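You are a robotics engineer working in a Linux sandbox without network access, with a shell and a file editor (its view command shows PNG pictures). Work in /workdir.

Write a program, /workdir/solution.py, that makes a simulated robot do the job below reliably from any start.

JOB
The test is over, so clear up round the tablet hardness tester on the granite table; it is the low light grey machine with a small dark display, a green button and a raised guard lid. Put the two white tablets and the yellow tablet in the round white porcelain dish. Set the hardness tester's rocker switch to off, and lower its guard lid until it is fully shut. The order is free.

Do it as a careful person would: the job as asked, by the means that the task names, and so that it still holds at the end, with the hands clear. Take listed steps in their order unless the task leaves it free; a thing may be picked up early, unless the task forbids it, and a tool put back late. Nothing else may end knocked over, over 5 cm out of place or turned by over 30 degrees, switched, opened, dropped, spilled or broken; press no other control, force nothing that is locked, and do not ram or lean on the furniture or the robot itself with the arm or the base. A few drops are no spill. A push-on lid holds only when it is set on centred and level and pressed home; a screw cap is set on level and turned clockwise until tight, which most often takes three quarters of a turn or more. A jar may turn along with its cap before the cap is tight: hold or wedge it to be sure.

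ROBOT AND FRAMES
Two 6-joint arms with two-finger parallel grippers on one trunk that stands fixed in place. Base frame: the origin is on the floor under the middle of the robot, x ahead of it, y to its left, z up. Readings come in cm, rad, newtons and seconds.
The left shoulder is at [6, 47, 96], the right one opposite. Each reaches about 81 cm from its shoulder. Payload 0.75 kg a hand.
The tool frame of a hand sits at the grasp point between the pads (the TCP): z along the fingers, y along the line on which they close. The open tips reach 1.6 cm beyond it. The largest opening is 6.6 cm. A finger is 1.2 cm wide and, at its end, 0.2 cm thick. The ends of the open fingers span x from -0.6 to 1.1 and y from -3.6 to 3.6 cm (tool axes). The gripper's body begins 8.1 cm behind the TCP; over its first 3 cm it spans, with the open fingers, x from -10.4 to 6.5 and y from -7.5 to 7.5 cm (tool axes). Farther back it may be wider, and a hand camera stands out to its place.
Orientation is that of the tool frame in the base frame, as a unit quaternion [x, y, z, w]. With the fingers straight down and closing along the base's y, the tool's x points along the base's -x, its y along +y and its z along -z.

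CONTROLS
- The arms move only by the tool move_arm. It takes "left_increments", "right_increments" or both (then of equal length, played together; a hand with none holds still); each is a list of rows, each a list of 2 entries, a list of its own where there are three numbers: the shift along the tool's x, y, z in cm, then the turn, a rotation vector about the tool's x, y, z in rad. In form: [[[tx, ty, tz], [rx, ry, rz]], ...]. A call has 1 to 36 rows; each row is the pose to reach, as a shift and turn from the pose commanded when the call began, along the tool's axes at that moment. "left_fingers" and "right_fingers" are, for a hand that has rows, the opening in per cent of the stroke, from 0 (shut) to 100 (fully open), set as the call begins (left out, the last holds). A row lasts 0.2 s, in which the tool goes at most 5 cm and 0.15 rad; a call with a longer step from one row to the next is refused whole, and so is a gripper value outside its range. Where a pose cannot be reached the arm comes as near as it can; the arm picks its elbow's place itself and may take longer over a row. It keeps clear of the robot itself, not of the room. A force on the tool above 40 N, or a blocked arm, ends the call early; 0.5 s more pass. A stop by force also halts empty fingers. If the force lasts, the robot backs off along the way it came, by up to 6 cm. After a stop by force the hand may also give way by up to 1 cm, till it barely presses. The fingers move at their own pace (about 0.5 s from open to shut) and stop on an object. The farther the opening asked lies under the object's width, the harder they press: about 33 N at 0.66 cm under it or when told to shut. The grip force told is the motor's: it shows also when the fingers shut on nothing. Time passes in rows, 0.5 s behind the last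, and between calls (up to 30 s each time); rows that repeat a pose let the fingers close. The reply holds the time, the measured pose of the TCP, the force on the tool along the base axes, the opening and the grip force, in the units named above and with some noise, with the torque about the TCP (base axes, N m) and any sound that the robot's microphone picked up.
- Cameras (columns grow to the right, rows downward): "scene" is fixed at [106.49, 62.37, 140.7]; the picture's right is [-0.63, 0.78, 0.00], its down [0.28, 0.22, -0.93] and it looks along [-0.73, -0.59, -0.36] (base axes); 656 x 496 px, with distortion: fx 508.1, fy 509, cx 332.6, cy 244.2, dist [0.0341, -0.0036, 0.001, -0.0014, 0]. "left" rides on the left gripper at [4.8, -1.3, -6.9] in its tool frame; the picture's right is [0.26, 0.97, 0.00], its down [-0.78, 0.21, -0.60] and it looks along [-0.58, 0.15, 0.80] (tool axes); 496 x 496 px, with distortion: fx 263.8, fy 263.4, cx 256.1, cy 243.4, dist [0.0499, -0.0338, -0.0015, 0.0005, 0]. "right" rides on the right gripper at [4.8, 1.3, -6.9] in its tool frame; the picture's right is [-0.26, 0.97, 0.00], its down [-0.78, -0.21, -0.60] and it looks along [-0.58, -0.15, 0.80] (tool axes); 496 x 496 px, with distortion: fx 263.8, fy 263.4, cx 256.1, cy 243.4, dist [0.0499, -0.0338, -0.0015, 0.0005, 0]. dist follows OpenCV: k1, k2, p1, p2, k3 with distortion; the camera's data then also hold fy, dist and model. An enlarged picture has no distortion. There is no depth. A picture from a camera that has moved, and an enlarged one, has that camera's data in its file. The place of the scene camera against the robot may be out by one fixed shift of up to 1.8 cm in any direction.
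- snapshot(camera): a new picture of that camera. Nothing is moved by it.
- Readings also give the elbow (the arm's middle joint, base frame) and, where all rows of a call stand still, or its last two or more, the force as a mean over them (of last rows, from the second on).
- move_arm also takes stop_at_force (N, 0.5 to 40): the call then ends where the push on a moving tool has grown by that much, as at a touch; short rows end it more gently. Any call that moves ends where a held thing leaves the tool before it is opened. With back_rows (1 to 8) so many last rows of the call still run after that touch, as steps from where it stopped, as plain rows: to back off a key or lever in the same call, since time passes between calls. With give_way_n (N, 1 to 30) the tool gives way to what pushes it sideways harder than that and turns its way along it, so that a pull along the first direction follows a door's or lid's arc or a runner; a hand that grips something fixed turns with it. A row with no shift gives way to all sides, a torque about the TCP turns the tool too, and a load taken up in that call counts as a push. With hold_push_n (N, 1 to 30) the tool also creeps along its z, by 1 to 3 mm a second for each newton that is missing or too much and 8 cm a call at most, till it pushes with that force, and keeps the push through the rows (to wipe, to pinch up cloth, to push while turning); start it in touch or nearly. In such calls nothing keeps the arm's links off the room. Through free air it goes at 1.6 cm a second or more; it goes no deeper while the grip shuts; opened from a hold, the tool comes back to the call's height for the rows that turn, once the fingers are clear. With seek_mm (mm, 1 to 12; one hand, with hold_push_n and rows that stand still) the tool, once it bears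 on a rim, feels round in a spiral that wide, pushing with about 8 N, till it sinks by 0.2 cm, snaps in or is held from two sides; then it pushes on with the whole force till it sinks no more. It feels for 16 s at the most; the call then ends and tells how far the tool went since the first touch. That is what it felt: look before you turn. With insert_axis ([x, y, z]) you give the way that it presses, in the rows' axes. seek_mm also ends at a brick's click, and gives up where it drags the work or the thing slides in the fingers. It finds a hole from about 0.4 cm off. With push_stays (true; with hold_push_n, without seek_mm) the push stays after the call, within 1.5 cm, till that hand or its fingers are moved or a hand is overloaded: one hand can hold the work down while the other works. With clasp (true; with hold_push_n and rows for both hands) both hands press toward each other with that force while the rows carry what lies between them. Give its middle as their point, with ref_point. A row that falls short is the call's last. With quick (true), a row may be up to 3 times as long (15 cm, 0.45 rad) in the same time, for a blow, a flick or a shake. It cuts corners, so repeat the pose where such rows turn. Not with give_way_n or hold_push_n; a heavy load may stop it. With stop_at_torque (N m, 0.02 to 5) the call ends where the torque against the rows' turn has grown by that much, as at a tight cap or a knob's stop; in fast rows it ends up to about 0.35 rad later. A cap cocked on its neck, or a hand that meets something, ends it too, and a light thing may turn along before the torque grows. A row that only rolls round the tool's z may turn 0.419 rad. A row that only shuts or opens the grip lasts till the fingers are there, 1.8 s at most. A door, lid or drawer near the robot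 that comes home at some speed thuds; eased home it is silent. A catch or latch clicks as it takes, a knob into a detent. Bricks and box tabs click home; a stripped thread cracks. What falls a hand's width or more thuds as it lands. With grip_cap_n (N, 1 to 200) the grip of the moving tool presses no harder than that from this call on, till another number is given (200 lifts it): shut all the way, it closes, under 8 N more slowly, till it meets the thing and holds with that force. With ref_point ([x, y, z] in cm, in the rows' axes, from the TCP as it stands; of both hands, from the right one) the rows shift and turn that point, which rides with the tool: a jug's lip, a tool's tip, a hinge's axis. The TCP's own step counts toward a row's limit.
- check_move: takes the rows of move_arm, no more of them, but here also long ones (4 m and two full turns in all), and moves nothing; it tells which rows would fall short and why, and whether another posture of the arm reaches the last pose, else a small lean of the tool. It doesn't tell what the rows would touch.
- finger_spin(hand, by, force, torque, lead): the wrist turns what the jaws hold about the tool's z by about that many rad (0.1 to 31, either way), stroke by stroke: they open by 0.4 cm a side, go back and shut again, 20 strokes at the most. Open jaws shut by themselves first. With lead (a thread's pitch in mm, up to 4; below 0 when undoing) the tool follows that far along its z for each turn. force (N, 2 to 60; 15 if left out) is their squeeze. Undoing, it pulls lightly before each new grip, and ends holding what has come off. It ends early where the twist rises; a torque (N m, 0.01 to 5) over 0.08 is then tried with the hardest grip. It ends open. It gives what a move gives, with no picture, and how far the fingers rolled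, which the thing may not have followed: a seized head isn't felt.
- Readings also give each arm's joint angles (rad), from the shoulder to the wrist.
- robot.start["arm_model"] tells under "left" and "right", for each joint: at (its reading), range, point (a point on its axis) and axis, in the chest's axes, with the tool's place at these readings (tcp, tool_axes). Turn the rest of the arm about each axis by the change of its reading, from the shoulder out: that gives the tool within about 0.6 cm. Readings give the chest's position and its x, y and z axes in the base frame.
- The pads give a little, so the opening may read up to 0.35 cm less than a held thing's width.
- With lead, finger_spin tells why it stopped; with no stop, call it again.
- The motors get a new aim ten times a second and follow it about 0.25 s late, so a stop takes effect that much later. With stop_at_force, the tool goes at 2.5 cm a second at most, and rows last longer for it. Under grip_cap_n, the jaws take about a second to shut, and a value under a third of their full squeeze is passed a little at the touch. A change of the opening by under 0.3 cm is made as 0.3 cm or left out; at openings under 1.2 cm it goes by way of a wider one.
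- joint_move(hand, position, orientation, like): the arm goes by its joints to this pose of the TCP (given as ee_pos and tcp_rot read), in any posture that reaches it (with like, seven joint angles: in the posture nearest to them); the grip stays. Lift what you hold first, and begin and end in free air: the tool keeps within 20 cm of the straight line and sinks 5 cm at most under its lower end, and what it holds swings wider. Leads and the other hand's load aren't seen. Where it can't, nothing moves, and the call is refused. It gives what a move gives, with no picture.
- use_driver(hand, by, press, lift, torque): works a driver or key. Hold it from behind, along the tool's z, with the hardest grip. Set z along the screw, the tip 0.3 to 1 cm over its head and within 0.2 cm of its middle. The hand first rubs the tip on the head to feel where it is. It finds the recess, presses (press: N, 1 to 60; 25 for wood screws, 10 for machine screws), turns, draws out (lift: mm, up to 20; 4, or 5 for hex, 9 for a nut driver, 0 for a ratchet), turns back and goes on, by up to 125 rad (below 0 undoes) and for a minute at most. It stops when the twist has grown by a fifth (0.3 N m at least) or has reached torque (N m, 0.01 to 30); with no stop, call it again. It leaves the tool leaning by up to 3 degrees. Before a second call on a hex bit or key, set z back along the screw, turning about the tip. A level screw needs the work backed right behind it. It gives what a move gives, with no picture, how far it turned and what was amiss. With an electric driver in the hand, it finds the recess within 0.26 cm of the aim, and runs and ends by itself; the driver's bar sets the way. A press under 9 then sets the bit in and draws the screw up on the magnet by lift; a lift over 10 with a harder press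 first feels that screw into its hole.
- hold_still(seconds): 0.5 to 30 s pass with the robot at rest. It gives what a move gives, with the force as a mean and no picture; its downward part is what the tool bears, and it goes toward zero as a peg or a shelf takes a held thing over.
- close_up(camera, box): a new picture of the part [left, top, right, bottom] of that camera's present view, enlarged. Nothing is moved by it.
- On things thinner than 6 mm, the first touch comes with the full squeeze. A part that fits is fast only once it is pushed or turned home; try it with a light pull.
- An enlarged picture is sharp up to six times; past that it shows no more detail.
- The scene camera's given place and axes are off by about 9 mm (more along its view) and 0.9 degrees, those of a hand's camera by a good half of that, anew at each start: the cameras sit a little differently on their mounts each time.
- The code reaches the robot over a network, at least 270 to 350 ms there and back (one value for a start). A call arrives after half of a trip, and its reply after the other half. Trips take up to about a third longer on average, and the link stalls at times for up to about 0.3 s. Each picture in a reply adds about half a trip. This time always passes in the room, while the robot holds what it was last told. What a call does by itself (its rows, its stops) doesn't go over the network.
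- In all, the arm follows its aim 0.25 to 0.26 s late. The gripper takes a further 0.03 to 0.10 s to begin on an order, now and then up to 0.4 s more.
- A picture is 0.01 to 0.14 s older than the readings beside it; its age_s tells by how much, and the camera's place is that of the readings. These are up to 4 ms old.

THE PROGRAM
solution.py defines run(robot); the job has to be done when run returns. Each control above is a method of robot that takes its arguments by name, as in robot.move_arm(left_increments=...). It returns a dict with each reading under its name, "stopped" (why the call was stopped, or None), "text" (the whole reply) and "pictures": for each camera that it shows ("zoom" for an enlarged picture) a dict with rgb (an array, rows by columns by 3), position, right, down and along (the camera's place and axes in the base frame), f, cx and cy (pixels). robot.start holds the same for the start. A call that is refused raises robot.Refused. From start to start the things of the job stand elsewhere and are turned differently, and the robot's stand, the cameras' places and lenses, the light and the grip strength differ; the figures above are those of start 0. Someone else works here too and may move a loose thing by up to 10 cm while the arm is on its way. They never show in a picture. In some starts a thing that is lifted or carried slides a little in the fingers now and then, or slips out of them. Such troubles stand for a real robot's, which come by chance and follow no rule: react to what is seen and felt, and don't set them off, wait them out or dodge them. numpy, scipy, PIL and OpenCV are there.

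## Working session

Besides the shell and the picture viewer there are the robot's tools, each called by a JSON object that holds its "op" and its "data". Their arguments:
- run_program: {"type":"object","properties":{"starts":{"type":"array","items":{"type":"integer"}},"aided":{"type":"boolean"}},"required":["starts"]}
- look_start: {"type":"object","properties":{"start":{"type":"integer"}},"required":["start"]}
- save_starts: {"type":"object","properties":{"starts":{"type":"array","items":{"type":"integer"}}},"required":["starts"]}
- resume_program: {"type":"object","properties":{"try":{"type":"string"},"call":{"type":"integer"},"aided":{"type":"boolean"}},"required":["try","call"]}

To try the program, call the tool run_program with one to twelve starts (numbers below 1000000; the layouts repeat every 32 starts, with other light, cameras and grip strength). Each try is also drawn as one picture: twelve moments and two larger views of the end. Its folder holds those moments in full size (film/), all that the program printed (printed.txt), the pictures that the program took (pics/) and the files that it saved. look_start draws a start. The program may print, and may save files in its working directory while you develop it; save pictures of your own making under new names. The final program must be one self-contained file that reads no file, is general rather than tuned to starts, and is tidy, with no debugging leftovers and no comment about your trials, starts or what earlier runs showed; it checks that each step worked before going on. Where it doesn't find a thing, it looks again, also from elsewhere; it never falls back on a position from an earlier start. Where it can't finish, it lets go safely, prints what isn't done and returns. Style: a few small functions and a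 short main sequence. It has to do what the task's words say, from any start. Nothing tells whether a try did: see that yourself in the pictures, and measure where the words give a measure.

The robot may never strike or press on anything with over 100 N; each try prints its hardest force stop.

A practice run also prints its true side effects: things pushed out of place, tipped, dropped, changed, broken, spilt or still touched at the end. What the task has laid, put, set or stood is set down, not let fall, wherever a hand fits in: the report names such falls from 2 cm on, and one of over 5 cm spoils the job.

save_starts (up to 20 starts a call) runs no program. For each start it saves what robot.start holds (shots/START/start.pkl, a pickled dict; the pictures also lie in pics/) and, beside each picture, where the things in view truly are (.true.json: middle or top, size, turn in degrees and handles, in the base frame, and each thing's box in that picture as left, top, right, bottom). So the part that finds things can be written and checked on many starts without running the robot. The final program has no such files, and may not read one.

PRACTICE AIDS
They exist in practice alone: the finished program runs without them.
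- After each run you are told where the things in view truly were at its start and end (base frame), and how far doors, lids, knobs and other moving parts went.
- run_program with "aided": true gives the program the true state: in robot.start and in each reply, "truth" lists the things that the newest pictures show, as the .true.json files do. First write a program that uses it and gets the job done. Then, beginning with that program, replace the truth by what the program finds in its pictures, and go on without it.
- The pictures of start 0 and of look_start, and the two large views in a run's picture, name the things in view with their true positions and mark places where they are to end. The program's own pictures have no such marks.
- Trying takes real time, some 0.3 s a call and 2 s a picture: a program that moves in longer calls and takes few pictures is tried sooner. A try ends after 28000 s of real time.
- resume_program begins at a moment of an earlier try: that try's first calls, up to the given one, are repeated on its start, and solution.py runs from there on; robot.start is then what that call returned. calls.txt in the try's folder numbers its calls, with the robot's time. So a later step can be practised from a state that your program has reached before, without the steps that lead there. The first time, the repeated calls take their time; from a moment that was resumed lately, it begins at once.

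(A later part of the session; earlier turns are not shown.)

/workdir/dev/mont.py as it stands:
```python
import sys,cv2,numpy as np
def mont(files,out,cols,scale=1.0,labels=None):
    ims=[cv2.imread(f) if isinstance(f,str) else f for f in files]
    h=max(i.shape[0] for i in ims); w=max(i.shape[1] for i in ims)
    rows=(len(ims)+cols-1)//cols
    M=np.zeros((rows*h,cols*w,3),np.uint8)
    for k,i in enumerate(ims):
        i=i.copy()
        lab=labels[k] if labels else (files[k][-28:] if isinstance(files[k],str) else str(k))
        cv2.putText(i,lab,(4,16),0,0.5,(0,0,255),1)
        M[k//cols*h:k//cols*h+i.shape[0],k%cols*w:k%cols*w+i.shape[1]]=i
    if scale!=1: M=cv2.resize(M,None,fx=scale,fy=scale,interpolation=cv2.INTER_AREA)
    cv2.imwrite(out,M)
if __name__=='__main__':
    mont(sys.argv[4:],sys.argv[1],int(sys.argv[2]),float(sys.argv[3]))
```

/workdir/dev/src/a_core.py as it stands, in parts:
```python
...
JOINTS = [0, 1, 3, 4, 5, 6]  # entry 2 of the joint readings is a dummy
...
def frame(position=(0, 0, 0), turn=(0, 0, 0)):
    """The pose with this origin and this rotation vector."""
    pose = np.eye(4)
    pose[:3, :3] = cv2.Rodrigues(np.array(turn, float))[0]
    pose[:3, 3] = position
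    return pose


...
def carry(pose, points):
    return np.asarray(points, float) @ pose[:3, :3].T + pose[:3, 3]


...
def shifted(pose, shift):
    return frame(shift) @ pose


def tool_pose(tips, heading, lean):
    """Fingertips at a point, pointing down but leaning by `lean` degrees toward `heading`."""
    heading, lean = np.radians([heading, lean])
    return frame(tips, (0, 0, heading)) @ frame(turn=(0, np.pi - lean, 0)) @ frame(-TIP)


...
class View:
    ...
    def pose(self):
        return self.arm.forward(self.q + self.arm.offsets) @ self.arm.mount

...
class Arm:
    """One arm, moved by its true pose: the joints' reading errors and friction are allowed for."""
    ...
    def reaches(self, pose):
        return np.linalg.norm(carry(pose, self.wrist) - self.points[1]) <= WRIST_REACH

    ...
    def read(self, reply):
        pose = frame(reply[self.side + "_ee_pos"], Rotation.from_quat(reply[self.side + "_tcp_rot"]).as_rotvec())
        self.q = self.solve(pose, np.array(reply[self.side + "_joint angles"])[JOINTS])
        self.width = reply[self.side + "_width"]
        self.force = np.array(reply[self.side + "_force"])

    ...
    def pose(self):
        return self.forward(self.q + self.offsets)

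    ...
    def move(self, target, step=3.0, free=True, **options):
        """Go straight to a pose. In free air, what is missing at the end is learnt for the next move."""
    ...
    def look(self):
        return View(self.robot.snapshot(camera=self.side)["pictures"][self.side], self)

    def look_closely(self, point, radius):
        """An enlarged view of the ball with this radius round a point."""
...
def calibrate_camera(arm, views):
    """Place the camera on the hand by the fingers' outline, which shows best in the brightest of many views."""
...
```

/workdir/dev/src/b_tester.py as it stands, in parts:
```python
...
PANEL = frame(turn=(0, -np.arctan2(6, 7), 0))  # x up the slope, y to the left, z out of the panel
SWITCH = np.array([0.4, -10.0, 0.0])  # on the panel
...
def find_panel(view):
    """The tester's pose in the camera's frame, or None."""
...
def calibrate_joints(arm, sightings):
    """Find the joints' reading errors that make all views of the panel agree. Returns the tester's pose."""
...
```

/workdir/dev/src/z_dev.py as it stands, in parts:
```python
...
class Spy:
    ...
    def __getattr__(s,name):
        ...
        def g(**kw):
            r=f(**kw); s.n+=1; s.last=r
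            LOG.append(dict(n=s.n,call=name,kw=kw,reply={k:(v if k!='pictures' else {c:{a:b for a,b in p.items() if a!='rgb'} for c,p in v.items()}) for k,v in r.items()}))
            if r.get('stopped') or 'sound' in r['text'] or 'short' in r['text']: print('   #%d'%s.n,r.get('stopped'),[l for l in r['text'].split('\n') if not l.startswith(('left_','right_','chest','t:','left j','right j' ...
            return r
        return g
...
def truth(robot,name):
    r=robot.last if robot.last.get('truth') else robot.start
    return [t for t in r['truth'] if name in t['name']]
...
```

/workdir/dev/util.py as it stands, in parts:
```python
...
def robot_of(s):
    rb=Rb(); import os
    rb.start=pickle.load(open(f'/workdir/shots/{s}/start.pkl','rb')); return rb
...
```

View /workdir/start0/pics/000_scene.png

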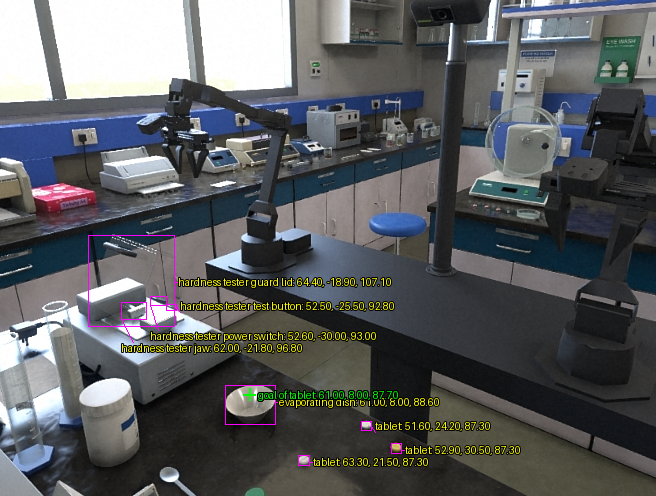

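```bash
cd /workdir; python3 dev/mont.py dev/m0.png 3 1 runs/008_start1/pics/{012_right,017_right,048_right,052_right,055_zoom,091_right}.png; cat runs/008_start1/calls.txt | tail -50 | cut -c1-150; python3 - <<'E'
import pickle
L=pickle.load(open('/workdir/runs/008_start1/log.pkl','rb'))
for l in L[35:42]:
    print(l['n'],l['call'],l['reply']['text'][:1500] if l['call']=='move_arm' else '')
    print(l['reply'].keys())
E
```

```text
28 34.1 s snapshot
29 35.5 s move_arm
30 35.9 s snapshot
31 37.4 s move_arm
32 37.7 s snapshot
33 39.4 s move_arm
34 39.7 s snapshot
35 41.1 s move_arm
36 41.5 s snapshot
37 42.9 s move_arm
38 43.2 s snapshot
39 44.9 s move_arm
40 45.2 s snapshot
41 46.8 s move_arm
42 47.2 s snapshot
43 48.9 s move_arm
44 49.2 s snapshot
45 51.8 s move_arm
46 52.1 s close_up
47 54.1 s move_arm
48 55.3 s move_arm
49 56.5 s move_arm
50 57.7 s move_arm
51 59.0 s move_arm
52 60.2 s move_arm
53 60.5 s close_up
54 61.9 s move_arm
55 63.1 s move_arm
56 64.4 s move_arm
57 65.6 s move_arm
58 66.9 s move_arm
59 68.1 s move_arm
60 69.7 s move_arm
61 70.0 s close_up
62 71.6 s move_arm
63 72.0 s close_up
64 73.6 s move_arm
65 73.9 s close_up
66 75.5 s move_arm
67 75.8 s close_up
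68 77.4 s move_arm
69 77.7 s close_up
70 79.5 s move_arm
71 79.8 s close_up
72 81.8 s move_arm
73 82.0 s close_up
74 83.6 s move_arm
75 85.7 s move_arm
76 86.0 s snapshot
77 86.5 s close_up
36 snapshot 
dict_keys(['stopped', 'text', 'taken', 'truth', 'pictures'])
37 move_arm t: 42.9
left_ee_pos: [30.01, 46.96, 115.85]
left_tcp_rot: [-0.001, 1.0, -0.001, -0.004]
left_force: [0.5, -0.4, -0.1]
left_moment: [0.03, -0.02, 0.0]
left_width: 6.6
left_grip_force: 0.1
left_joint angles: [-0.002, -0.335, 0.0, 1.583, 0.003, 1.904, 0.002]
left_elbow: [1.71, 46.99, 126.29]
right_ee_pos: [54.84, -9.44, 102.28]
right_tcp_rot: [-0.407, 0.862, 0.118, 0.278]
right_force: [-16.4, -13.3, -2.0]
right_moment: [0.28, -0.18, -0.06]
right_width: 0.0
right_grip_force: 25.8
right_joint angles: [0.613, 0.532, 0.0, 1.047, 0.159, 0.967, -0.319]
right_elbow: [22.61, -35.3, 118.8]
right joints allow a turn about the tool's z of: [3.316, -2.618]
chest position: [-0.01, 0.01, 96.02]
chest axes: [[1.0, 0.0, 0.0001], [0.0, 1.0, 0.0], [-0.0001, 0.0, 1.0]]
dict_keys(['stopped', 'text', 't', 'left_ee_pos', 'left_tcp_rot', 'left_force', 'left_moment', 'left_width', 'left_grip_force', 'left_joint angles', 'left_elbow', 'right_ee_pos', 'right_tcp_rot', 'right_force', 'right_moment', 'right_width', 'right_grip_force', 'right_joint angles', 'right_elbow', "right joints allow a turn about the tool's z of", 'chest position', 'chest axes', 'truth', 'pictures'])
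38 snapshot 
dict_keys(['stopped', 'text', 'taken', 'truth', 'pictures'])
39 move_arm t: 44.9
left_ee_pos: [30.01, 46.96, 115.85]
left_tcp_rot: [-0.001, 1.0, -0.001, -0.004]
left_force: [-0.1, -0.8, 0.0]
left_moment: [-0.01, -0.01, 0.0]
left_width: 6.6
left_grip_force: 0.0
left_joint angles: [-0.002, -0.335, 0.0, 1.583, 0.003, 1.904, 0.002]
left_elbow: [1.71, 46.99, 126.29]
right_ee_pos: [54.86, -9.43, 102.22]
right_tcp_rot: [-0.406, 0.863, 0.118, 0.278]
right_force: [-17.6, -13.3, 2.7]
right_moment: [0.19, -0.12, 0.02]
right_width: 0.0
right_grip_force: 25.6
right_joint angles: [0.613, 0.534, 0.0, 1.045, 0.157, 0.969, -0.316]
right_elbow: [22.69, -35.31, 118.81]
right joints allow a turn about the tool's z of: [3.316, -2.618]
chest position: [-0.02, 0.0, 96.02]
chest axes: [[1.0, 0.0, 0.0003], [0.0, 1.0, 0.0001], [-0.0003, -0.0001, 1.0]]
dict_keys(['stopped', 'text', 't', 'left_ee_pos', 'left_tcp_rot', 'left_force', 'left_moment', 'left_width', 'left_grip_force', 'left_joint angles', 'left_elbow', 'right_ee_pos', 'right_tcp_rot', 'right_force', 'right_moment', 'right_width', 'right_grip_force', 'right_joint angles', 'right_elbow', "right joints allow a turn about the tool's z of", 'chest position', 'chest axes', 'truth', 'pictures'])
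40 snapshot 
dict_keys(['stopped', 'text', 'taken', 'truth', 'pictures'])
41 move_arm t: 46.8
left_ee_pos: [30.01, 46.96, 115.85]
left_tcp_rot: [-0.001, 1.0, -0.001, -0.004]
left_force: [-0.5, 0.7, 0.2]
left_moment: [0.03, -0.05, -0.02]
left_width: 6.6
left_grip_force: 0.0
left_joint angles: [-0.002, -0.335, 0.0, 1.583, 0.003, 1.904, 0.002]
left_elbow: [1.71, 46.99, 126.29]
right_ee_pos: [54.95, -9.36, 102.17]
right_tcp_rot: [-0.404, 0.862, 0.118, 0.282]
right_force: [8.7, 4.6, 19.2]
right_moment: [-0.26, 0.33, 0.09]
right_width: 0.0
right_grip_force: 25.7
right_joint angles: [0.614, 0.532, 0.0, 1.052, 0.155, 0.953, -0.314]
right_elbow: [22.59, -35.29, 118.79]
right joints allow a turn about the tool's z of: [3.316, -2.618]
chest position: [-0.04, 0.0, 96.02]
chest axes: [[1.0, 0.0, 0.0004], [0.0, 1.0, 0.0001], [-0.0004, -0.0001, 1.0]]
dict_keys(['stopped', 'text', 't', 'left_ee_pos', 'left_tcp_rot', 'left_force', 'left_moment', 'left_width', 'left_grip_force', 'left_joint angles', 'left_elbow', 'right_ee_pos', 'right_tcp_rot', 'right_force', 'right_moment', 'right_width', 'right_grip_force', 'right_joint angles', 'right_elbow', "right joints allow a turn about the tool's z of", 'chest position', 'chest axes', 'truth', 'pictures'])
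42 snapshot 
dict_keys(['stopped', 'text', 'taken', 'truth', 'pictures'])
```

View /workdir/dev/m0.png

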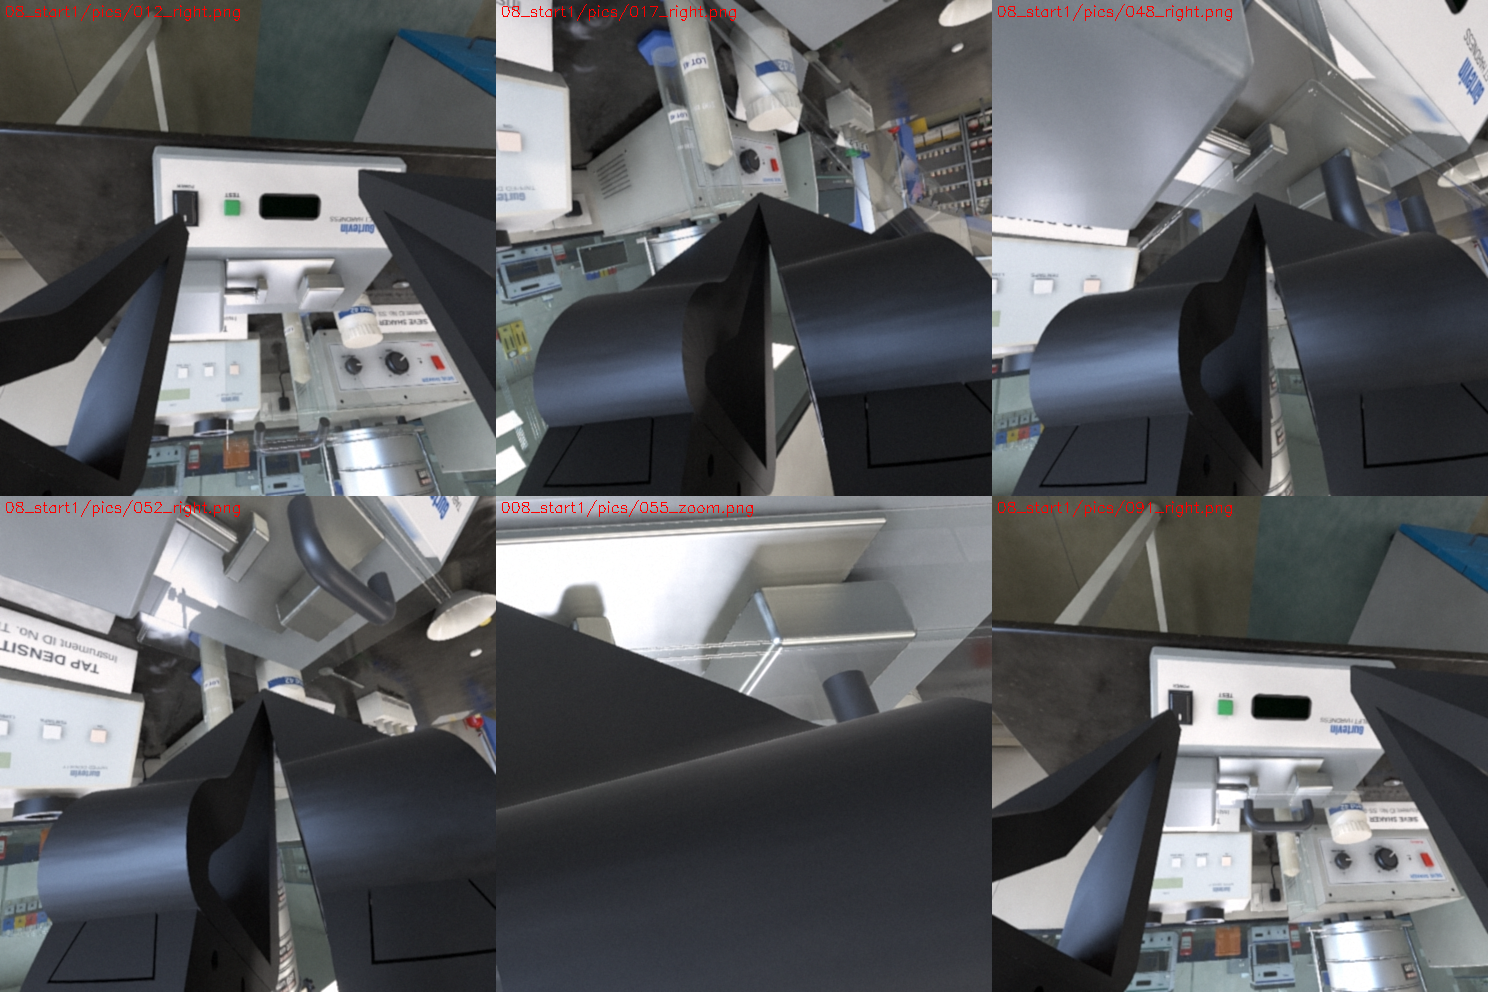

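```bash
cd /workdir; python3 - <<'E'
import pickle,numpy as np
np.set_printoptions(suppress=True, precision=1, linewidth=200)
for r in ['008_start1','008_start18']:
  L=pickle.load(open(f'/workdir/runs/{r}/log.pkl','rb'))
  la=None
  for l in L:
    if l['call']=='move_arm' and 'aim' in l:
        if la is not None and (45<=l['n']<=62 or 11<=l['n']<=17): print(l['n'],'daim',(l['aim']-la)*1e3,'dq',(l['q']-l['q0'])*1e3,'lag',(l['aim']-l['q'])*1e3, np.round(l['tips'],2).tolist())
        la=l['aim']
E
```

```text
11 daim [ -498.5  -471.2   548.4   485.9  -656.  -1079.6] dq [ -497.8  -485.1   534.    472.4  -650.1 -1073.3] lag [-10.2 -22.7   8.6  23.   -8.4 -16.4] [44.25, -22.77, 114.13]
12 daim [ -70.6  708.8 -721.8  419.4   89.5 -457.1] dq [ -77.9  687.1 -706.4  432.9   80.2 -471.9] lag [-2.9 -1.  -6.8  9.5  0.9 -1.6] [60.82, -13.24, 111.09]
13 daim [  76.4  183.6 -227.3  -79.4  -12.7  107.4] dq [  72.1  180.6 -224.9  -81.5  -11.3  105.4] lag [ 1.4  2.  -9.2 11.5 -0.6  0.4] [62.89, -8.39, 108.51]
15 daim [  8.3 -97.2 141.5  34.6 -60.2 -47.1] dq [  6.2 -45.1 110.   27.8 -45.9 -36.4] lag [  3.5 -50.   22.3  18.3 -14.9 -10.3] [61.95, -8.47, 107.44]
17 daim [  8.5 -41.9  81.6  20.1 -34.9 -29. ] dq [  7.8 -44.3  84.3  20.  -37.  -29.1] lag [  4.2 -47.6  19.6  18.4 -12.8 -10.3] [60.98, -8.53, 107.22]
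45 daim [ 228.8 -451.8  641.6 -405.2   53.4  879.7] dq [ 229.1 -422.9  636.4 -405.9   48.6  885. ] lag [ -1.2 -36.5   9.7   7.2  -2.1   0.1] [41.35, -14.3, 106.28]
47 daim [ -34.3  200.3  128.5  -75.  -194.9  323.1] dq [ -31.8  161.6  131.7  -75.8 -191.3  325. ] lag [-3.6  2.2  6.6  8.  -5.8 -1.8] [44.27, -14.79, 95.14]
48 daim [ 13.6   8.7 -17.2   0.8   8.4  -1.9] dq [11.3  8.5 -1.9  1.8  1.   1.3] lag [-1.3  2.4 -8.7  7.   1.6 -5. ] [43.9, -14.32, 94.77]
49 daim [-13.7   0.2  -1.3  -1.    1.3  -7.1] dq [-8.7  2.1 -3.3 -0.4  4.9 -5.5] lag [-6.4  0.5 -6.7  6.3 -2.  -6.6] [44.19, -14.68, 94.76]
50 daim [11.  -1.9 16.  -0.7 -9.5  6.3] dq [ 6.5  1.1 -0.7 -3.  -0.6  1.7] lag [ -1.9  -2.4  10.    8.7 -10.9  -1.9] [44.04, -14.44, 94.75]
51 daim [-11.5 -33.    2.7   5.3  -2.9   0.7] dq [-8.2  0.2  0.3 10.3 -2.6 -1.4] lag [ -5.3 -35.6  12.3   3.7 -11.2   0.1] [44.18, -14.6, 94.68]
52 daim [ 12.7  -3.2   2.4 -10.9  -0.3   2. ] dq [  8.2  -0.4   0.8 -11.   -1.    2.3] lag [ -0.8 -38.4  13.9   3.7 -10.5  -0.2] [44.07, -14.41, 94.74]
54 daim [-34.5  74.9 -28.6   6.3 -36.1 -17.3] dq [-27.8  34.9  -8.7   3.4 -38.9 -14.4] lag [-7.5  1.5 -5.9  6.7 -7.7 -3.2] [45.51, -14.65, 93.45]
55 daim [ 1.3  9.9 -5.8 -0.1  8.8  1.1] dq [ 0.1 10.6 -6.5 -3.1  5.5  5.2] lag [-6.4  0.9 -5.2  9.7 -4.4 -7.2] [45.6, -14.66, 93.13]
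56 daim [ 1.2 -0.6  0.6  3.  -8.6 -4.1] dq [ 0.  -1.1 -1.   1.5 -2.7 -2.5] lag [ -5.2   1.3  -3.6  11.2 -10.4  -8.8] [45.63, -14.58, 93.22]
57 daim [ 1.1  0.4  1.6  1.5  0.1 -1.6] dq [ 0.3  1.6 -1.8 -0.   0.3  0.2] lag [ -4.4   0.1  -0.2  12.8 -10.6 -10.6] [45.65, -14.54, 93.2]
58 daim [ 0.8 -1.2 17.4  1.6 -0.2 -1.8] dq [ 0.6  2.3 10.1  2.2 -0.2 -4.5] lag [ -4.1  -3.4   7.1  12.1 -10.7  -7.8] [45.39, -14.7, 92.72]
59 daim [  0.2 -33.5 -20.7  -0.7  -0.1   6.7] dq [ -0.7   0.6 -15.8   3.8   0.3  -2.6] lag [ -3.2 -37.5   2.2   7.7 -11.    1.4] [45.68, -14.37, 93.21]
60 daim [-2.1 32.6 20.4 -7.4 -5.1  3.5] dq [ -1.1   0.2  17.5  -3.4 -10.3   2.7] lag [-4.2 -5.2  5.1  3.7 -5.8  2.2] [45.53, -14.63, 92.67]
62 daim [ -2.    4.5 -15.8   0.    2.9  -1.2] dq [ -1.5   1.3 -10.5  -0.8   5.2   2.7] lag [-4.7 -2.  -0.2  4.6 -8.2 -1.7] [45.74, -14.58, 92.94]
11 daim [ -540.1  -369.    442.4   622.4  -596.8 -1195.3] dq [ -540.9  -379.4   426.3   617.9  -590.6 -1200.9] lag [ -4.6 -24.8   4.4  11.2  -2.8  -2.4] [48.6, -27.57, 114.09]
12 daim [   1.9  688.2 -654.2  466.5   23.  -436.6] dq [  -3.4  659.5 -644.4  458.9   18.4 -421.7] lag [  0.7   3.9  -5.5  18.8   1.8 -17.2] [64.44, -17.84, 110.9]
13 daim [  70.4  193.3 -253.6  -75.9  -30.4  109.7] dq [  70.8  200.9 -264.4  -76.4  -17.9  103.5] lag [  0.3  -3.7   5.3  19.2 -10.7 -11.1] [67.25, -13.13, 108.33]
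15 daim [  20.9  -62.1   -4.7 -142.7   68.8  124.8] dq [  16.7  -14.3   -5.7 -127.3   57.1  110.2] lag [  4.6 -51.5   6.3   3.7   1.1   3.5] [66.12, -13.26, 107.36]
17 daim [  6.  -56.  123.8  27.6 -48.5 -46. ] dq [  5.7 -57.6 117.4  21.9 -40.2 -42. ] lag [  4.8 -49.9  12.8   9.4  -7.2  -0.4] [65.04, -13.34, 106.78]
45 daim [ 192.7 -514.3  740.  -420.6  -39.3  836.8] dq [ 190.9 -486.6  743.8 -416.8  -53.5  834.2] lag [  0.8 -35.8   6.8   7.7   3.2   2.9] [45.44, -19.39, 105.99]
47 daim [ -15.6  211.8  106.  -103.7 -192.   348.6] dq [ -12.   168.7  112.5 -100.4 -184.4  350.1] lag [-2.8  7.3  0.3  4.4 -4.4  1.3] [48.25, -19.75, 95.21]
48 daim [ 12.4  13.1 -20.5  -3.3  -1.7  -1.5] dq [ 6.8 14.3 -6.9 -5.3 -3.1  2.3] lag [  2.8   6.1 -13.3   6.5  -3.   -2.5] [48.32, -19.38, 94.78]
50 daim [-29.7  51.4 -23.1   6.2 -31.5 -19.7] dq [-25.5  49.1 -19.5   6.6 -38.2 -19. ] lag [ -1.4   8.4 -17.    6.1   3.7  -3.1] [49.84, -19.54, 93.15]
51 daim [11.8  2.3 -3.6 -6.5 12.7  7.4] dq [ 7.9  5.6 -9.  -3.7 12.   5.4] lag [  2.5   5.1 -11.6   3.3   4.4  -1.1] [49.68, -19.27, 93.12]
52 daim [-12.1 -33.3  19.3   0.2 -11.3  -2. ] dq [-7.4  0.5 -0.3 -2.4  4.3  1.3] lag [ -2.2 -28.7   8.    5.9 -11.3  -4.3] [49.86, -19.69, 93.09]
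53 daim [11.3 -3.8  5.6  5.6 -9.7 -7.2] dq [ 7.8  0.1  7.6  1.3 -9.5 -2.7] lag [  1.2 -32.6   6.1  10.2 -11.5  -8.8] [49.59, -19.32, 92.87]
54 daim [-12.6  -3.9  -1.9   1.3  -0.2  -0.6] dq [ -8.6  -2.7   3.4   6.7  -3.3 -13.2] lag [ -2.8 -33.8   0.8   4.8  -8.4   3.8] [49.73, -19.62, 92.88]
55 daim [ 12.   -1.2 -19.3  -8.4   9.   16.6] dq [  6.7   1.  -13.2  -5.    6.   14.7] lag [  2.6 -36.   -5.3   1.4  -5.3   5.6] [49.81, -19.25, 93.28]
56 daim [-13.2  35.1  18.2  -0.3 -13.1  -7.8] dq [ -8.1  -0.3   8.1  -6.2 -12.    1.6] lag [-2.6 -0.5  4.8  7.3 -6.4 -3.8] [50.1, -19.64, 93.11]
58 daim [ -1.7   4.9 -16.5   3.1   3.2  -1.1] dq [-2.3 -0.5 -1.4  1.3 -1.6 -2.9] lag [ -2.    4.9 -10.3   9.1  -1.6  -1.9] [50.2, -19.67, 93.19]
60 daim [-1.7  4.9 -2.5  0.1 -2.7 -1.1] dq [-1.8  4.7 -3.1  1.2 -0.1  1.9] lag [-1.9  5.2 -9.8  7.9 -4.3 -4.9] [50.3, -19.69, 93.05]
62 daim [-1.7  4.9 -2.6  0.1 -2.7 -1.1] dq [-1.7  7.8 -5.8  1.4  2.1 -0.3] lag [-1.9  2.4 -6.6  6.7 -9.1 -5.7] [50.41, -19.69, 92.83]
```

```bash
cd /workdir/dev; cat > t11.py <<'E'
import pickle,numpy as np
exec(open('src/a_core.py').read()); from util import *
np.set_printoptions(suppress=True, precision=2, linewidth=200)
L=pickle.load(open('/workdir/runs/008_start1/log.pkl','rb'))
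M=[l for l in L if l['call']=='move_arm']
for k in ['left_ee_pos','left_tcp_rot','left_joint angles','left_force','left_elbow','left_width']:
    a=np.array([l['reply'][k] for l in M]); print(k,a.std(0)*1e3 if 'rot' in k or 'joint' in k else a.std(0))
rb=robot_of(1); A=Arm(rb,'right')
print(A.points,A.axes)
for l in M:
    if 45<=l['n']<=64:
        r=l['reply']; qj=np.array(r['right_joint angles'])[JOINTS]
        print(l['n'],(l['q']-qj)*1e3, (l['aim']-qj)*1e3, r['right_ee_pos'])
print([k for k in L[1]['reply']['pictures']['right']], L[1]['reply']['pictures']['right'])
E
python3 t11.py
```

```text
left_ee_pos [0.01 0.02 0.01]
left_tcp_rot [0.43 0.   0.5  0.68]
left_joint angles [1.   0.88 0.   0.63 0.48 0.88 0.  ]
left_force [0.62 0.57 0.83]
left_elbow [0.04 0.   0.01]
left_width 2.6645352591003757e-15
[[  6.   -46.99  91.21]
 [  6.   -46.99  96.02]
 [  1.75 -46.99 126.31]
 [ 20.72 -46.99 132.64]
 [ 30.2  -46.99 135.81]
 [ 30.11 -47.   125.33]] [[ 0.    0.    1.  ]
 [ 0.    1.    0.  ]
 [ 0.    1.    0.  ]
 [ 0.95 -0.    0.32]
 [ 0.    1.   -0.  ]
 [-0.01 -0.   -1.  ]]
45 [-0.55 -0.41  0.37  1.9   0.92 -0.71] [ -1.72 -36.95  10.09   9.15  -1.19  -0.64] [41.22, -14.91, 107.8]
47 [ 0.62 -1.84  2.06 -0.86 -1.34  1.26] [-2.98  0.35  8.61  7.15 -7.1  -0.54] [44.16, -15.28, 96.72]
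48 [-1.07 -0.34  1.18  0.95 -0.3   1.54] [-2.41  2.08 -7.57  7.93  1.27 -3.41] [43.8, -14.81, 96.35]
49 [-0.78 -1.23  1.88  0.59 -2.45 -0.96] [-7.14 -0.71 -4.83  6.88 -4.4  -7.56] [44.09, -15.16, 96.34]
50 [ 0.75 -0.16  1.2  -0.43 -2.04  0.74] [ -1.17  -2.6   11.17   8.22 -12.92  -1.21] [43.94, -14.92, 96.33]
51 [-0.46  0.07 -0.48  0.86 -0.65 -0.62] [ -5.72 -35.55  11.85   4.55 -11.86  -0.54] [44.09, -15.09, 96.26]
52 [-1.3  -0.32  0.28 -1.1  -1.65 -1.3 ] [ -2.06 -38.74  14.22   2.61 -12.2   -1.53] [43.97, -14.89, 96.32]
54 [-1.06 -0.41  1.53 -1.72 -2.56  1.31] [ -8.58   1.13  -4.41   4.93 -10.3   -1.85] [45.39, -15.14, 95.02]
55 [ 1.03  1.19  1.04 -0.82 -0.11 -0.54] [-5.33  2.06 -4.21  8.87 -4.52 -7.75] [45.48, -15.14, 94.7]
56 [-0.96 -0.86  1.03 -1.29 -2.81  1.94] [ -6.18   0.41  -2.6    9.91 -13.16  -6.82] [45.51, -15.06, 94.79]
57 [-0.66  0.72  1.22 -1.32 -0.5   2.17] [ -5.04   0.82   1.03  11.43 -11.09  -8.38] [45.53, -15.02, 94.77]
58 [-0.06  1.06 -0.66 -3.12  0.34  1.67] [ -4.2   -2.36   6.46   8.99 -10.33  -6.18] [45.29, -15.17, 94.3]
59 [-0.78 -0.36  0.57 -0.35 -0.37 -0.89] [ -3.96 -37.87   2.77   7.34 -11.41   0.53] [45.56, -14.86, 94.78]
60 [ 0.14  1.87 -0.94 -0.77  1.31 -0.22] [-4.06 -3.28  4.21  2.98 -4.53  2.  ] [45.42, -15.11, 94.24]
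62 [ 0.63 -0.8   0.56 -1.61  1.53  2.48] [-4.09 -2.8   0.4   3.   -6.68  0.82] [45.62, -15.06, 94.51]
64 [-0.96 -0.12 -1.15  0.85  1.9  -1.19] [ -5.11  -3.3    2.54   3.04 -15.79  -4.38] [45.77, -15.04, 94.4]
['position', 'right', 'down', 'along', 'f', 'cx', 'cy', 'fy', 'dist', 'model', 'age_s'] {'position': array([ 27.78, -22.61, 118.88]), 'right': array([-0.04,  0.99,  0.11]), 'down': array([ 0.42, -0.09,  0.9 ]), 'along': array([ 0.91,  0.08, -0.41]), 'f': 263.8, 'cx': 256.1, 'cy': 243.4, 'fy': 263.4, 'dist': array([ 0.05, -0.03, -0.  ,  0.  ,  0.  ]), 'model': 'radial', 'age_s': 0.022}
```

```bash
cd /workdir/dev; python3 - <<'E'
import pickle,glob
for f in glob.glob('/workdir/runs/*/log.pkl'):
    try: L=pickle.load(open(f,'rb'))
    except Exception as e: print(f,e); continue
    S=set();K=set()
    for l in L:
        if isinstance(l,dict) and 'reply' in l:
            K|=set(l['reply'])
            for t in l['reply']['text'].split('\n'):
                if not t.startswith(('left_','right_','chest','t:','left j','right j')): S.add(t[:100])
    print(f,list(S)[:6],[k for k in K if not k.startswith(('left','right','chest'))])
E
python3 - <<'E'
import re
s=open('/workdir/dev/src/z_dev.py').read()
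s=s.replace("""            if r.get('stopped') or 'sound' in r['text'] or 'short' in r['text']: print('   #%d'%s.n,r.get('stopped'),[l for l in r['text'].split('\\n') if not l.startswith(('left_','right_','chest','t:','left j','right j'))])""",
"""            X=[l for l in r['text'].split('\\n') if l and not l.startswith(('left_','right_','chest','t:','left j','right j'))]
            if r.get('stopped') or (X and name not in('snapshot','close_up')): print('   #%d'%s.n,r.get('stopped'),X,[k for k in r if not k.startswith(('left','right','chest','stopped','t','pict'))])""")
open('/workdir/dev/src/z_dev.py','w').write(s)
E
cat > e6.py <<'E'
def easy(arm,tips,heading,lean):
    while not arm.reaches(tool_pose(tips,heading,lean)) and lean<80: lean+=2
    return tool_pose(tips,heading,lean)
def now(robot,n):
    t=truth(robot,n); return t[0]['now'] if t else None
@devrun
def run(robot):
    L,R=Arm(robot,'left'),Arm(robot,'right')
    homeR=R.pose
    R.move(tool_pose((36,-22,114),15,30)); v=R.look(); m=find_panel(v); T=(v.pose@m)[:3,3]; V=[v]; S=[]
    for off,h,l in [((-11,-4,11),15,0),((-9,-3,9),30,25),((-12,-3,7),10,10),((-12,-5,13),20,15)]:
        R.move(easy(R,T+off,h,l)); v=R.look(); m=find_panel(v); V.append(v)
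        if m is not None: S.append((v,m))
    print(calibrate_camera(R,V),len(S)); T=calibrate_joints(R,S)
    PT=T@PANEL; n=PT[:3,2]; c=carry(PT,SWITCH+(-1.3,0,0.95))
    def sp(d): return tool_pose(c+d*n,0,43)
    R.move(sp(4),opening=0); R.move(sp(1),step=1); R.move(sp(4),free=False); R.move(sp(1),step=1); R.look_closely(c,2.5)
    print(carry(np.linalg.inv(PT),R.tips)-SWITCH)
    for d in [-.5,-1,-1.5,-2,-2.5]:
        ok=R.move(sp(d),step=.5,free=False); R.look_closely(c,2.5)
        print(d,'sw',now(robot,'switch'),carry(np.linalg.inv(PT),R.tips)-SWITCH,R.force)
        if not ok or (now(robot,'switch') or 0)<-3: break
    R.move(sp(4),free=False); R.look_closely(c,2.5)
    def lidpose(a,r=8.5,h=0.2,y=-4):
        p=carry(T@frame((16.23,0,7.46),(0,np.radians(a),0)),(-r,y,h)); k=np.clip(a/60,0,1)
        return easy(R,p,50+10*k,35+25*k)
    P=lidpose(85)
    R.move(easy(R,carry(T,(-3,-18,21)),45,50),opening=0)
    R.move(P@frame((0,0,-6))); R.move(P)
    for a in [68,52,36,20,8]:
        R.move(lidpose(a),step=1,free=False)
    c=carry(T,(16.23-11.4,-4.8,7.46+0.8))
    R.move(easy(R,c+(0,0,4),40,28));R.move(easy(R,c+(0,0,1.5),40,28),step=1); P=easy(R,c,40,28)
    for d in [.5,1,1.5,2,2.5,3,3.5]:
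        ok=R.move(shifted(P,(0,0,-d)),step=.5,free=False); v=R.look()
        print(d,'lid',now(robot,'lid'),carry(np.linalg.inv(T),R.tips),R.force)
        if not ok or now(robot,'lid')<0.3: break
    R.move(shifted(P,(0,0,7)),free=False)
    R.move(easy(R,T[:3,3]+(-12,-5,13),20,15),opening=6.6); R.look();R.look_closely(carry(PT,SWITCH),2.5)
E
cat src/a_core.py src/b_tester.py src/z_dev.py e6.py > ../solution.py
```

```text
/workdir/runs/007_start1/log.pkl ['taken', '5.99 times; it has an f, cx and cy of its own', '6.07 times; it has an f, cx and cy of its own', '2.65 times; it has an f, cx and cy of its own', '6.05 times; it has an f, cx and cy of its own', '6.00 times; it has an f, cx and cy of its own'] ['pictures', 'taken', '6.07 times; it has an f, cx and cy of its own', '6.05 times; it has an f, cx and cy of its own', 'stopped', '2.65 times; it has an f, cx and cy of its own', '5.99 times; it has an f, cx and cy of its own', '6.00 times; it has an f, cx and cy of its own', 't', 'truth', 'text']
/workdir/runs/004_start5/log.pkl [] []
/workdir/runs/008_start1/log.pkl ['taken', '3.92 times; it has an f, cx and cy of its own', '4.87 times; it has an f, cx and cy of its own', '3.86 times; it has an f, cx and cy of its own', '3.89 times; it has an f, cx and cy of its own', '6.02 times; it has an f, cx and cy of its own'] ['pictures', 'taken', 'stopped', '3.92 times; it has an f, cx and cy of its own', '3.86 times; it has an f, cx and cy of its own', '4.87 times; it has an f, cx and cy of its own', '3.89 times; it has an f, cx and cy of its own', 't', '6.02 times; it has an f, cx and cy of its own', 'truth', '3.98 times; it has an f, cx and cy of its own', '3.43 times; it has an f, cx and cy of its own', 'text']
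/workdir/runs/008_start18/log.pkl ['taken', '3.92 times; it has an f, cx and cy of its own', '3.93 times; it has an f, cx and cy of its own', '4.97 times; it has an f, cx and cy of its own', '4.02 times; it has an f, cx and cy of its own', '4.07 times; it has an f, cx and cy of its own'] ['pictures', 'taken', '3.93 times; it has an f, cx and cy of its own', '4.07 times; it has an f, cx and cy of its own', 'stopped', '4.11 times; it has an f, cx and cy of its own', '3.92 times; it has an f, cx and cy of its own', '4.02 times; it has an f, cx and cy of its own', '4.97 times; it has an f, cx and cy of its own', '6.00 times; it has an f, cx and cy of its own', '3.95 times; it has an f, cx and cy of its own', 't', 'truth', '3.53 times; it has an f, cx and cy of its own', 'text']
/workdir/runs/007_start6/log.pkl ['taken', '5.99 times; it has an f, cx and cy of its own', '6.03 times; it has an f, cx and cy of its own', '2.40 times; it has an f, cx and cy of its own', '6.05 times; it has an f, cx and cy of its own', '6.02 times; it has an f, cx and cy of its own'] ['pictures', 'taken', '6.05 times; it has an f, cx and cy of its own', 'stopped', '6.03 times; it has an f, cx and cy of its own', '5.99 times; it has an f, cx and cy of its own', 't', '2.40 times; it has an f, cx and cy of its own', 'truth', '6.02 times; it has an f, cx and cy of its own', 'text']
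/workdir/runs/007_start0/log.pkl ['taken', '6.00 times; it has an f, cx and cy of its own', '2.11 times; it has an f, cx and cy of its own', '5.99 times; it has an f, cx and cy of its own'] ['pictures', 'taken', 'stopped', '2.11 times; it has an f, cx and cy of its own', '5.99 times; it has an f, cx and cy of its own', '6.00 times; it has an f, cx and cy of its own', 't', 'truth', 'text']
/workdir/runs/005_start3/log.pkl [] []
/workdir/runs/006_start4/log.pkl [] []
/workdir/runs/005_start12/log.pkl [] []
/workdir/runs/007_start18/log.pkl ['taken'] ['pictures', 'taken', 'stopped', 't', 'truth', 'text']
```

{"op": "run_program", "data": {"starts": [1,18,0,7], "aided": true}}

```text
start 1: the program ran to its end; ended at 53 s after 37 calls; force stops 0; side effects: none; picture: runs/009_start1/film.png
truly, at the start (base frame, cm): tablet middle [45.9, 37.5, 87.3], turned -65.0 degrees; evaporating dish middle [52.8, 26.9, 88.6], turned -95.0 degrees; tablet middle [54.7, 46.1, 87.3], turned -167.0 degrees; tablet middle [51.3, 36.0, 87.3], turned 116.0 degrees; hardness tester power switch middle [47.6, -15.0, 93.0], turned to 7.0 degrees (shut -7.0, open 7.0); hardness tester guard lid middle [59.4, -3.9, 107.1], turned to 59.7 degrees (shut 0.0, open 100.0)
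truly, at the end (base frame, cm): tablet middle [45.9, 37.5, 87.3], turned -65.0 degrees; evaporating dish middle [52.8, 26.9, 88.6], turned -95.0 degrees; tablet middle [54.7, 46.1, 87.3], turned -167.0 degrees; tablet middle [51.3, 36.0, 87.3], turned 116.0 degrees; hardness tester power switch middle [47.6, -15.0, 93.0], turned to -7.0 degrees (shut -7.0, open 7.0); hardness tester guard lid middle [55.4, -3.9, 99.8], turned to -0.0 degrees (shut 0.0, open 100.0); hardness tester test button middle [47.5, -10.5, 92.8], slid to -0.0 (shut 0.0, open 0.2); hardness tester jaw middle [57.0, -6.8, 96.8], slid to 0.0 (shut 0.0, open 4.0); hardness tester middle [55.0, -5.0, 93.2], turned -90.0 degrees; hardness tester cord middle [64.9, -17.8, 88.5]; measuring cylinder middle [73.5, 1.0, 97.0], turned -86.0 degrees; hardness tester plug middle [68.8, -30.0, 89.1], turned -90.0 degrees; lint free wipe middle [74.1, -16.4, 87.1], its own corners [[79.6, -9.9, 87.1], [69.7, -9.8, 87.1], [68.9, -22.7, 87.2], [78.7, -22.8, 87.1]], 100% lying open
truly, parts that move: hardness tester power switch turns from -7 (shut) to 7 (open) degrees: 7 at the start, -7 to 7 on the way, -7 at the end; hardness tester guard lid turns from 0 (shut) to 100 (open) degrees: 59.7 at the start, 0 to 59.7 on the way, -0 at the end; hardness tester jaw slides from 0 (shut) to 40 (open) mm: 0 at the start, 0 to 0 on the way, 0 at the end; hardness tester test button slides from 0 (shut) to 2 (open) mm: -0 at the start, -0 to -0 on the way, -0 at the end
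True 4
[-1.38  0.12  1.98]
   #16 None ['heard: click'] ['heard']
-0.5 sw -7.0 [-1.02  0.18  0.67] [-9.8 -5.1  6.8]
0.5 lid 2.1 [ 4.77 -4.73  8.62] [18.7 15.2 10.1]
   #32 None ['heard: click'] ['heard']
1 lid -0.0 [ 4.81 -4.71  8.14] [ 6.4  8.  16.2]

start 18: the program ran to its end; ended at 56 s after 39 calls; force stops 0; side effects: none; picture: runs/009_start18/film.png
truly, at the start (base frame, cm): tablet middle [54.5, 39.3, 87.3], turned 16.0 degrees; evaporating dish middle [57.5, 17.4, 88.6], turned 37.0 degrees; tablet middle [59.7, 30.2, 87.3], turned 9.0 degrees; tablet middle [65.4, 42.7, 87.3], turned -23.0 degrees; hardness tester power switch middle [52.6, -20.0, 93.0], turned to 7.0 degrees (shut -7.0, open 7.0); hardness tester guard lid middle [64.4, -8.9, 107.1], turned to 59.7 degrees (shut 0.0, open 100.0)
truly, at the end (base frame, cm): tablet middle [54.5, 39.3, 87.3], turned 16.0 degrees; evaporating dish middle [57.5, 17.4, 88.6], turned 37.0 degrees; tablet middle [59.7, 30.2, 87.3], turned 9.0 degrees; tablet middle [65.4, 42.7, 87.3], turned -23.0 degrees; hardness tester power switch middle [52.6, -20.0, 93.0], turned to -7.0 degrees (shut -7.0, open 7.0); hardness tester guard lid middle [60.4, -8.9, 99.8], turned to -0.0 degrees (shut 0.0, open 100.0); hardness tester test button middle [52.5, -15.5, 92.8], slid to -0.0 (shut 0.0, open 0.2); hardness tester jaw middle [62.0, -11.8, 96.8], slid to 0.0 (shut 0.0, open 4.0); hardness tester middle [60.0, -10.0, 93.2], turned -90.0 degrees; hardness tester cord middle [69.9, -22.8, 88.5]; measuring cylinder middle [78.5, -4.0, 97.0], turned -86.0 degrees; hardness tester plug middle [73.8, -35.0, 89.1], turned -90.0 degrees; lint free wipe middle [79.1, -21.4, 87.1], its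 own corners [[84.6, -14.9, 87.1], [74.7, -14.8, 87.1], [73.9, -27.7, 87.2], [83.7, -27.8, 87.1]], 100% lying open
truly, parts that move: hardness tester power switch turns from -7 (shut) to 7 (open) degrees: 7 at the start, -7 to 7 on the way, -7 at the end; hardness tester guard lid turns from 0 (shut) to 100 (open) degrees: 59.7 at the start, -0 to 59.7 on the way, -0 at the end; hardness tester jaw slides from 0 (shut) to 40 (open) mm: 0 at the start, 0 to 0 on the way, 0 at the end; hardness tester test button slides from 0 (shut) to 2 (open) mm: -0 at the start, -0 to -0 on the way, -0 at the end
True 4
[-1.35 -0.04  1.88]
-0.5 sw 5.9 [-1.28  0.06  0.77] [-19.8 -13.5   4.8]
   #18 None ['heard: click'] ['heard']
-1 sw -7.0 [-1.32  0.08  0.47] [-25.9 -13.8   9.3]
0.5 lid 2.1 [ 4.78 -4.69  8.53] [20.1 11.4 11.2]
   #34 None ['heard: click'] ['heard']
1 lid 0.1 [ 4.79 -4.7   8.08] [ 7.1  4.6 16.6]

start 0: the program ran to its end; ended at 53 s after 37 calls; force stops 0; side effects: none; picture: runs/009_start0/film.png
truly, at the start (base frame, cm): tablet middle [63.3, 21.5, 87.3], turned 173.0 degrees; evaporating dish middle [61.0, 8.0, 88.6], turned -78.0 degrees; tablet middle [51.6, 24.2, 87.3], turned -111.0 degrees; tablet middle [52.9, 30.5, 87.3], turned 100.0 degrees; hardness tester power switch middle [52.6, -30.0, 93.0], turned to 7.0 degrees (shut -7.0, open 7.0); hardness tester guard lid middle [64.4, -18.9, 107.1], turned to 59.7 degrees (shut 0.0, open 100.0); hardness tester test button middle [52.5, -25.5, 92.8], slid to -0.0 (shut 0.0, open 0.2); hardness tester jaw middle [62.0, -21.8, 96.8], slid to 0.0 (shut 0.0, open 4.0)
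truly, at the end (base frame, cm): tablet middle [63.3, 21.5, 87.3], turned 173.0 degrees; evaporating dish middle [61.0, 8.0, 88.6], turned -78.0 degrees; tablet middle [51.6, 24.2, 87.3], turned -111.0 degrees; tablet middle [52.9, 30.5, 87.3], turned 100.0 degrees; hardness tester power switch middle [52.6, -30.0, 93.0], turned to -7.0 degrees (shut -7.0, open 7.0); hardness tester guard lid middle [60.4, -18.9, 99.8], turned to -0.0 degrees (shut 0.0, open 100.0); hardness tester test button middle [52.5, -25.5, 92.8], slid to -0.0 (shut 0.0, open 0.2); hardness tester jaw middle [62.0, -21.8, 96.8], slid to 0.0 (shut 0.0, open 4.0); hardness tester middle [60.0, -20.0, 93.2], turned -90.0 degrees; hardness tester cord middle [69.9, -32.8, 88.5]; measuring cylinder middle [78.5, -14.0, 97.0], turned -86.0 degrees; hardness tester plug middle [73.8, -45.0, 89.1], turned -90.0 degrees; lint free wipe middle [79.1, -31.4, 87.1], its own corners [[84.6, -24.9, 87.1], [74.7, -24.8, 87.1], [73.9, -37.7, 87.2], [83.7, -37.8, 87.1]], 100% lying open
truly, parts that move: hardness tester power switch turns from -7 (shut) to 7 (open) degrees: 7 at the start, -7 to 7 on the way, -7 at the end; hardness tester guard lid turns from 0 (shut) to 100 (open) degrees: 59.7 at the start, -0 to 59.7 on the way, -0 at the end; hardness tester test button slides from 0 (shut) to 2 (open) mm: -0 at the start, -0 to -0 on the way, -0 at the end; hardness tester jaw slides from 0 (shut) to 40 (open) mm: 0 at the start, 0 to 0 on the way, 0 at the end
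True 4
[-1.33  0.01  1.92]
   #16 None ['heard: click'] ['heard']
-0.5 sw -7.0 [-1.28  0.13  0.52] [-15.7  -5.1   4.8]
0.5 lid 2.0 [ 4.84 -4.52  8.47] [ 3.2 -0.4  9.4]
   #32 None ['heard: click'] ['heard']
1 lid -0.0 [ 4.93 -4.48  8.05] [0.9 1.  9.4]

start 7: the program ran to its end; ended at 55 s after 39 calls; force stops 0; side effects: none; picture: runs/009_start7/film.png
truly, at the start (base frame, cm): tablet middle [50.5, 31.7, 87.3], turned 19.0 degrees; evaporating dish middle [58.9, 31.3, 88.6], turned 121.0 degrees; tablet middle [54.0, 40.3, 87.3], turned -82.0 degrees; tablet middle [49.0, 39.5, 87.3], turned -153.0 degrees; hardness tester power switch middle [47.6, -15.0, 93.0], turned to 7.0 degrees (shut -7.0, open 7.0); hardness tester guard lid middle [59.4, -3.9, 107.1], turned to 59.7 degrees (shut 0.0, open 100.0)
truly, at the end (base frame, cm): tablet middle [50.5, 31.7, 87.3], turned 19.0 degrees; evaporating dish middle [58.9, 31.3, 88.6], turned 121.0 degrees; tablet middle [54.0, 40.3, 87.3], turned -82.0 degrees; tablet middle [49.0, 39.5, 87.3], turned -153.0 degrees; hardness tester power switch middle [47.6, -15.0, 93.0], turned to -7.0 degrees (shut -7.0, open 7.0); hardness tester guard lid middle [55.4, -3.9, 99.8], turned to -0.0 degrees (shut 0.0, open 100.0); hardness tester test button middle [47.5, -10.5, 92.8], slid to -0.0 (shut 0.0, open 0.2); hardness tester jaw middle [57.0, -6.8, 96.8], slid to 0.0 (shut 0.0, open 4.0); hardness tester middle [55.0, -5.0, 93.2], turned -90.0 degrees; hardness tester cord middle [64.9, -17.8, 88.5]; measuring cylinder middle [73.5, 1.0, 97.0], turned -86.0 degrees; hardness tester plug middle [68.8, -30.0, 89.1], turned -90.0 degrees; lint free wipe middle [74.1, -16.4, 87.1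], its own corners [[79.6, -9.9, 87.1], [69.7, -9.8, 87.1], [68.9, -22.7, 87.2], [78.7, -22.8, 87.1]], 100% lying open
truly, parts that move: hardness tester power switch turns from -7 (shut) to 7 (open) degrees: 7 at the start, -7 to 7 on the way, -7 at the end; hardness tester guard lid turns from 0 (shut) to 100 (open) degrees: 59.7 at the start, -0 to 59.7 on the way, -0 at the end; hardness tester test button slides from 0 (shut) to 2 (open) mm: -0 at the start, -0 to -0 on the way, -0 at the end; hardness tester jaw slides from 0 (shut) to 40 (open) mm: 0 at the start, 0 to 0 on the way, 0 at the end
True 4
[-1.36  0.03  2.02]
-0.5 sw 6.1 [-1.23 -0.04  0.63] [-15.3 -13.    5.9]
   #18 None ['heard: click'] ['heard']
-1 sw -7.0 [-1.25  0.    0.33] [-18.  -12.4   6.7]
0.5 lid 1.9 [ 4.86 -4.68  8.58] [12.2  9.3 10.1]
   #34 None ['heard: click'] ['heard']
1 lid 0.2 [ 4.86 -4.67  8.23] [ 1.7  3.1 12.8]
```

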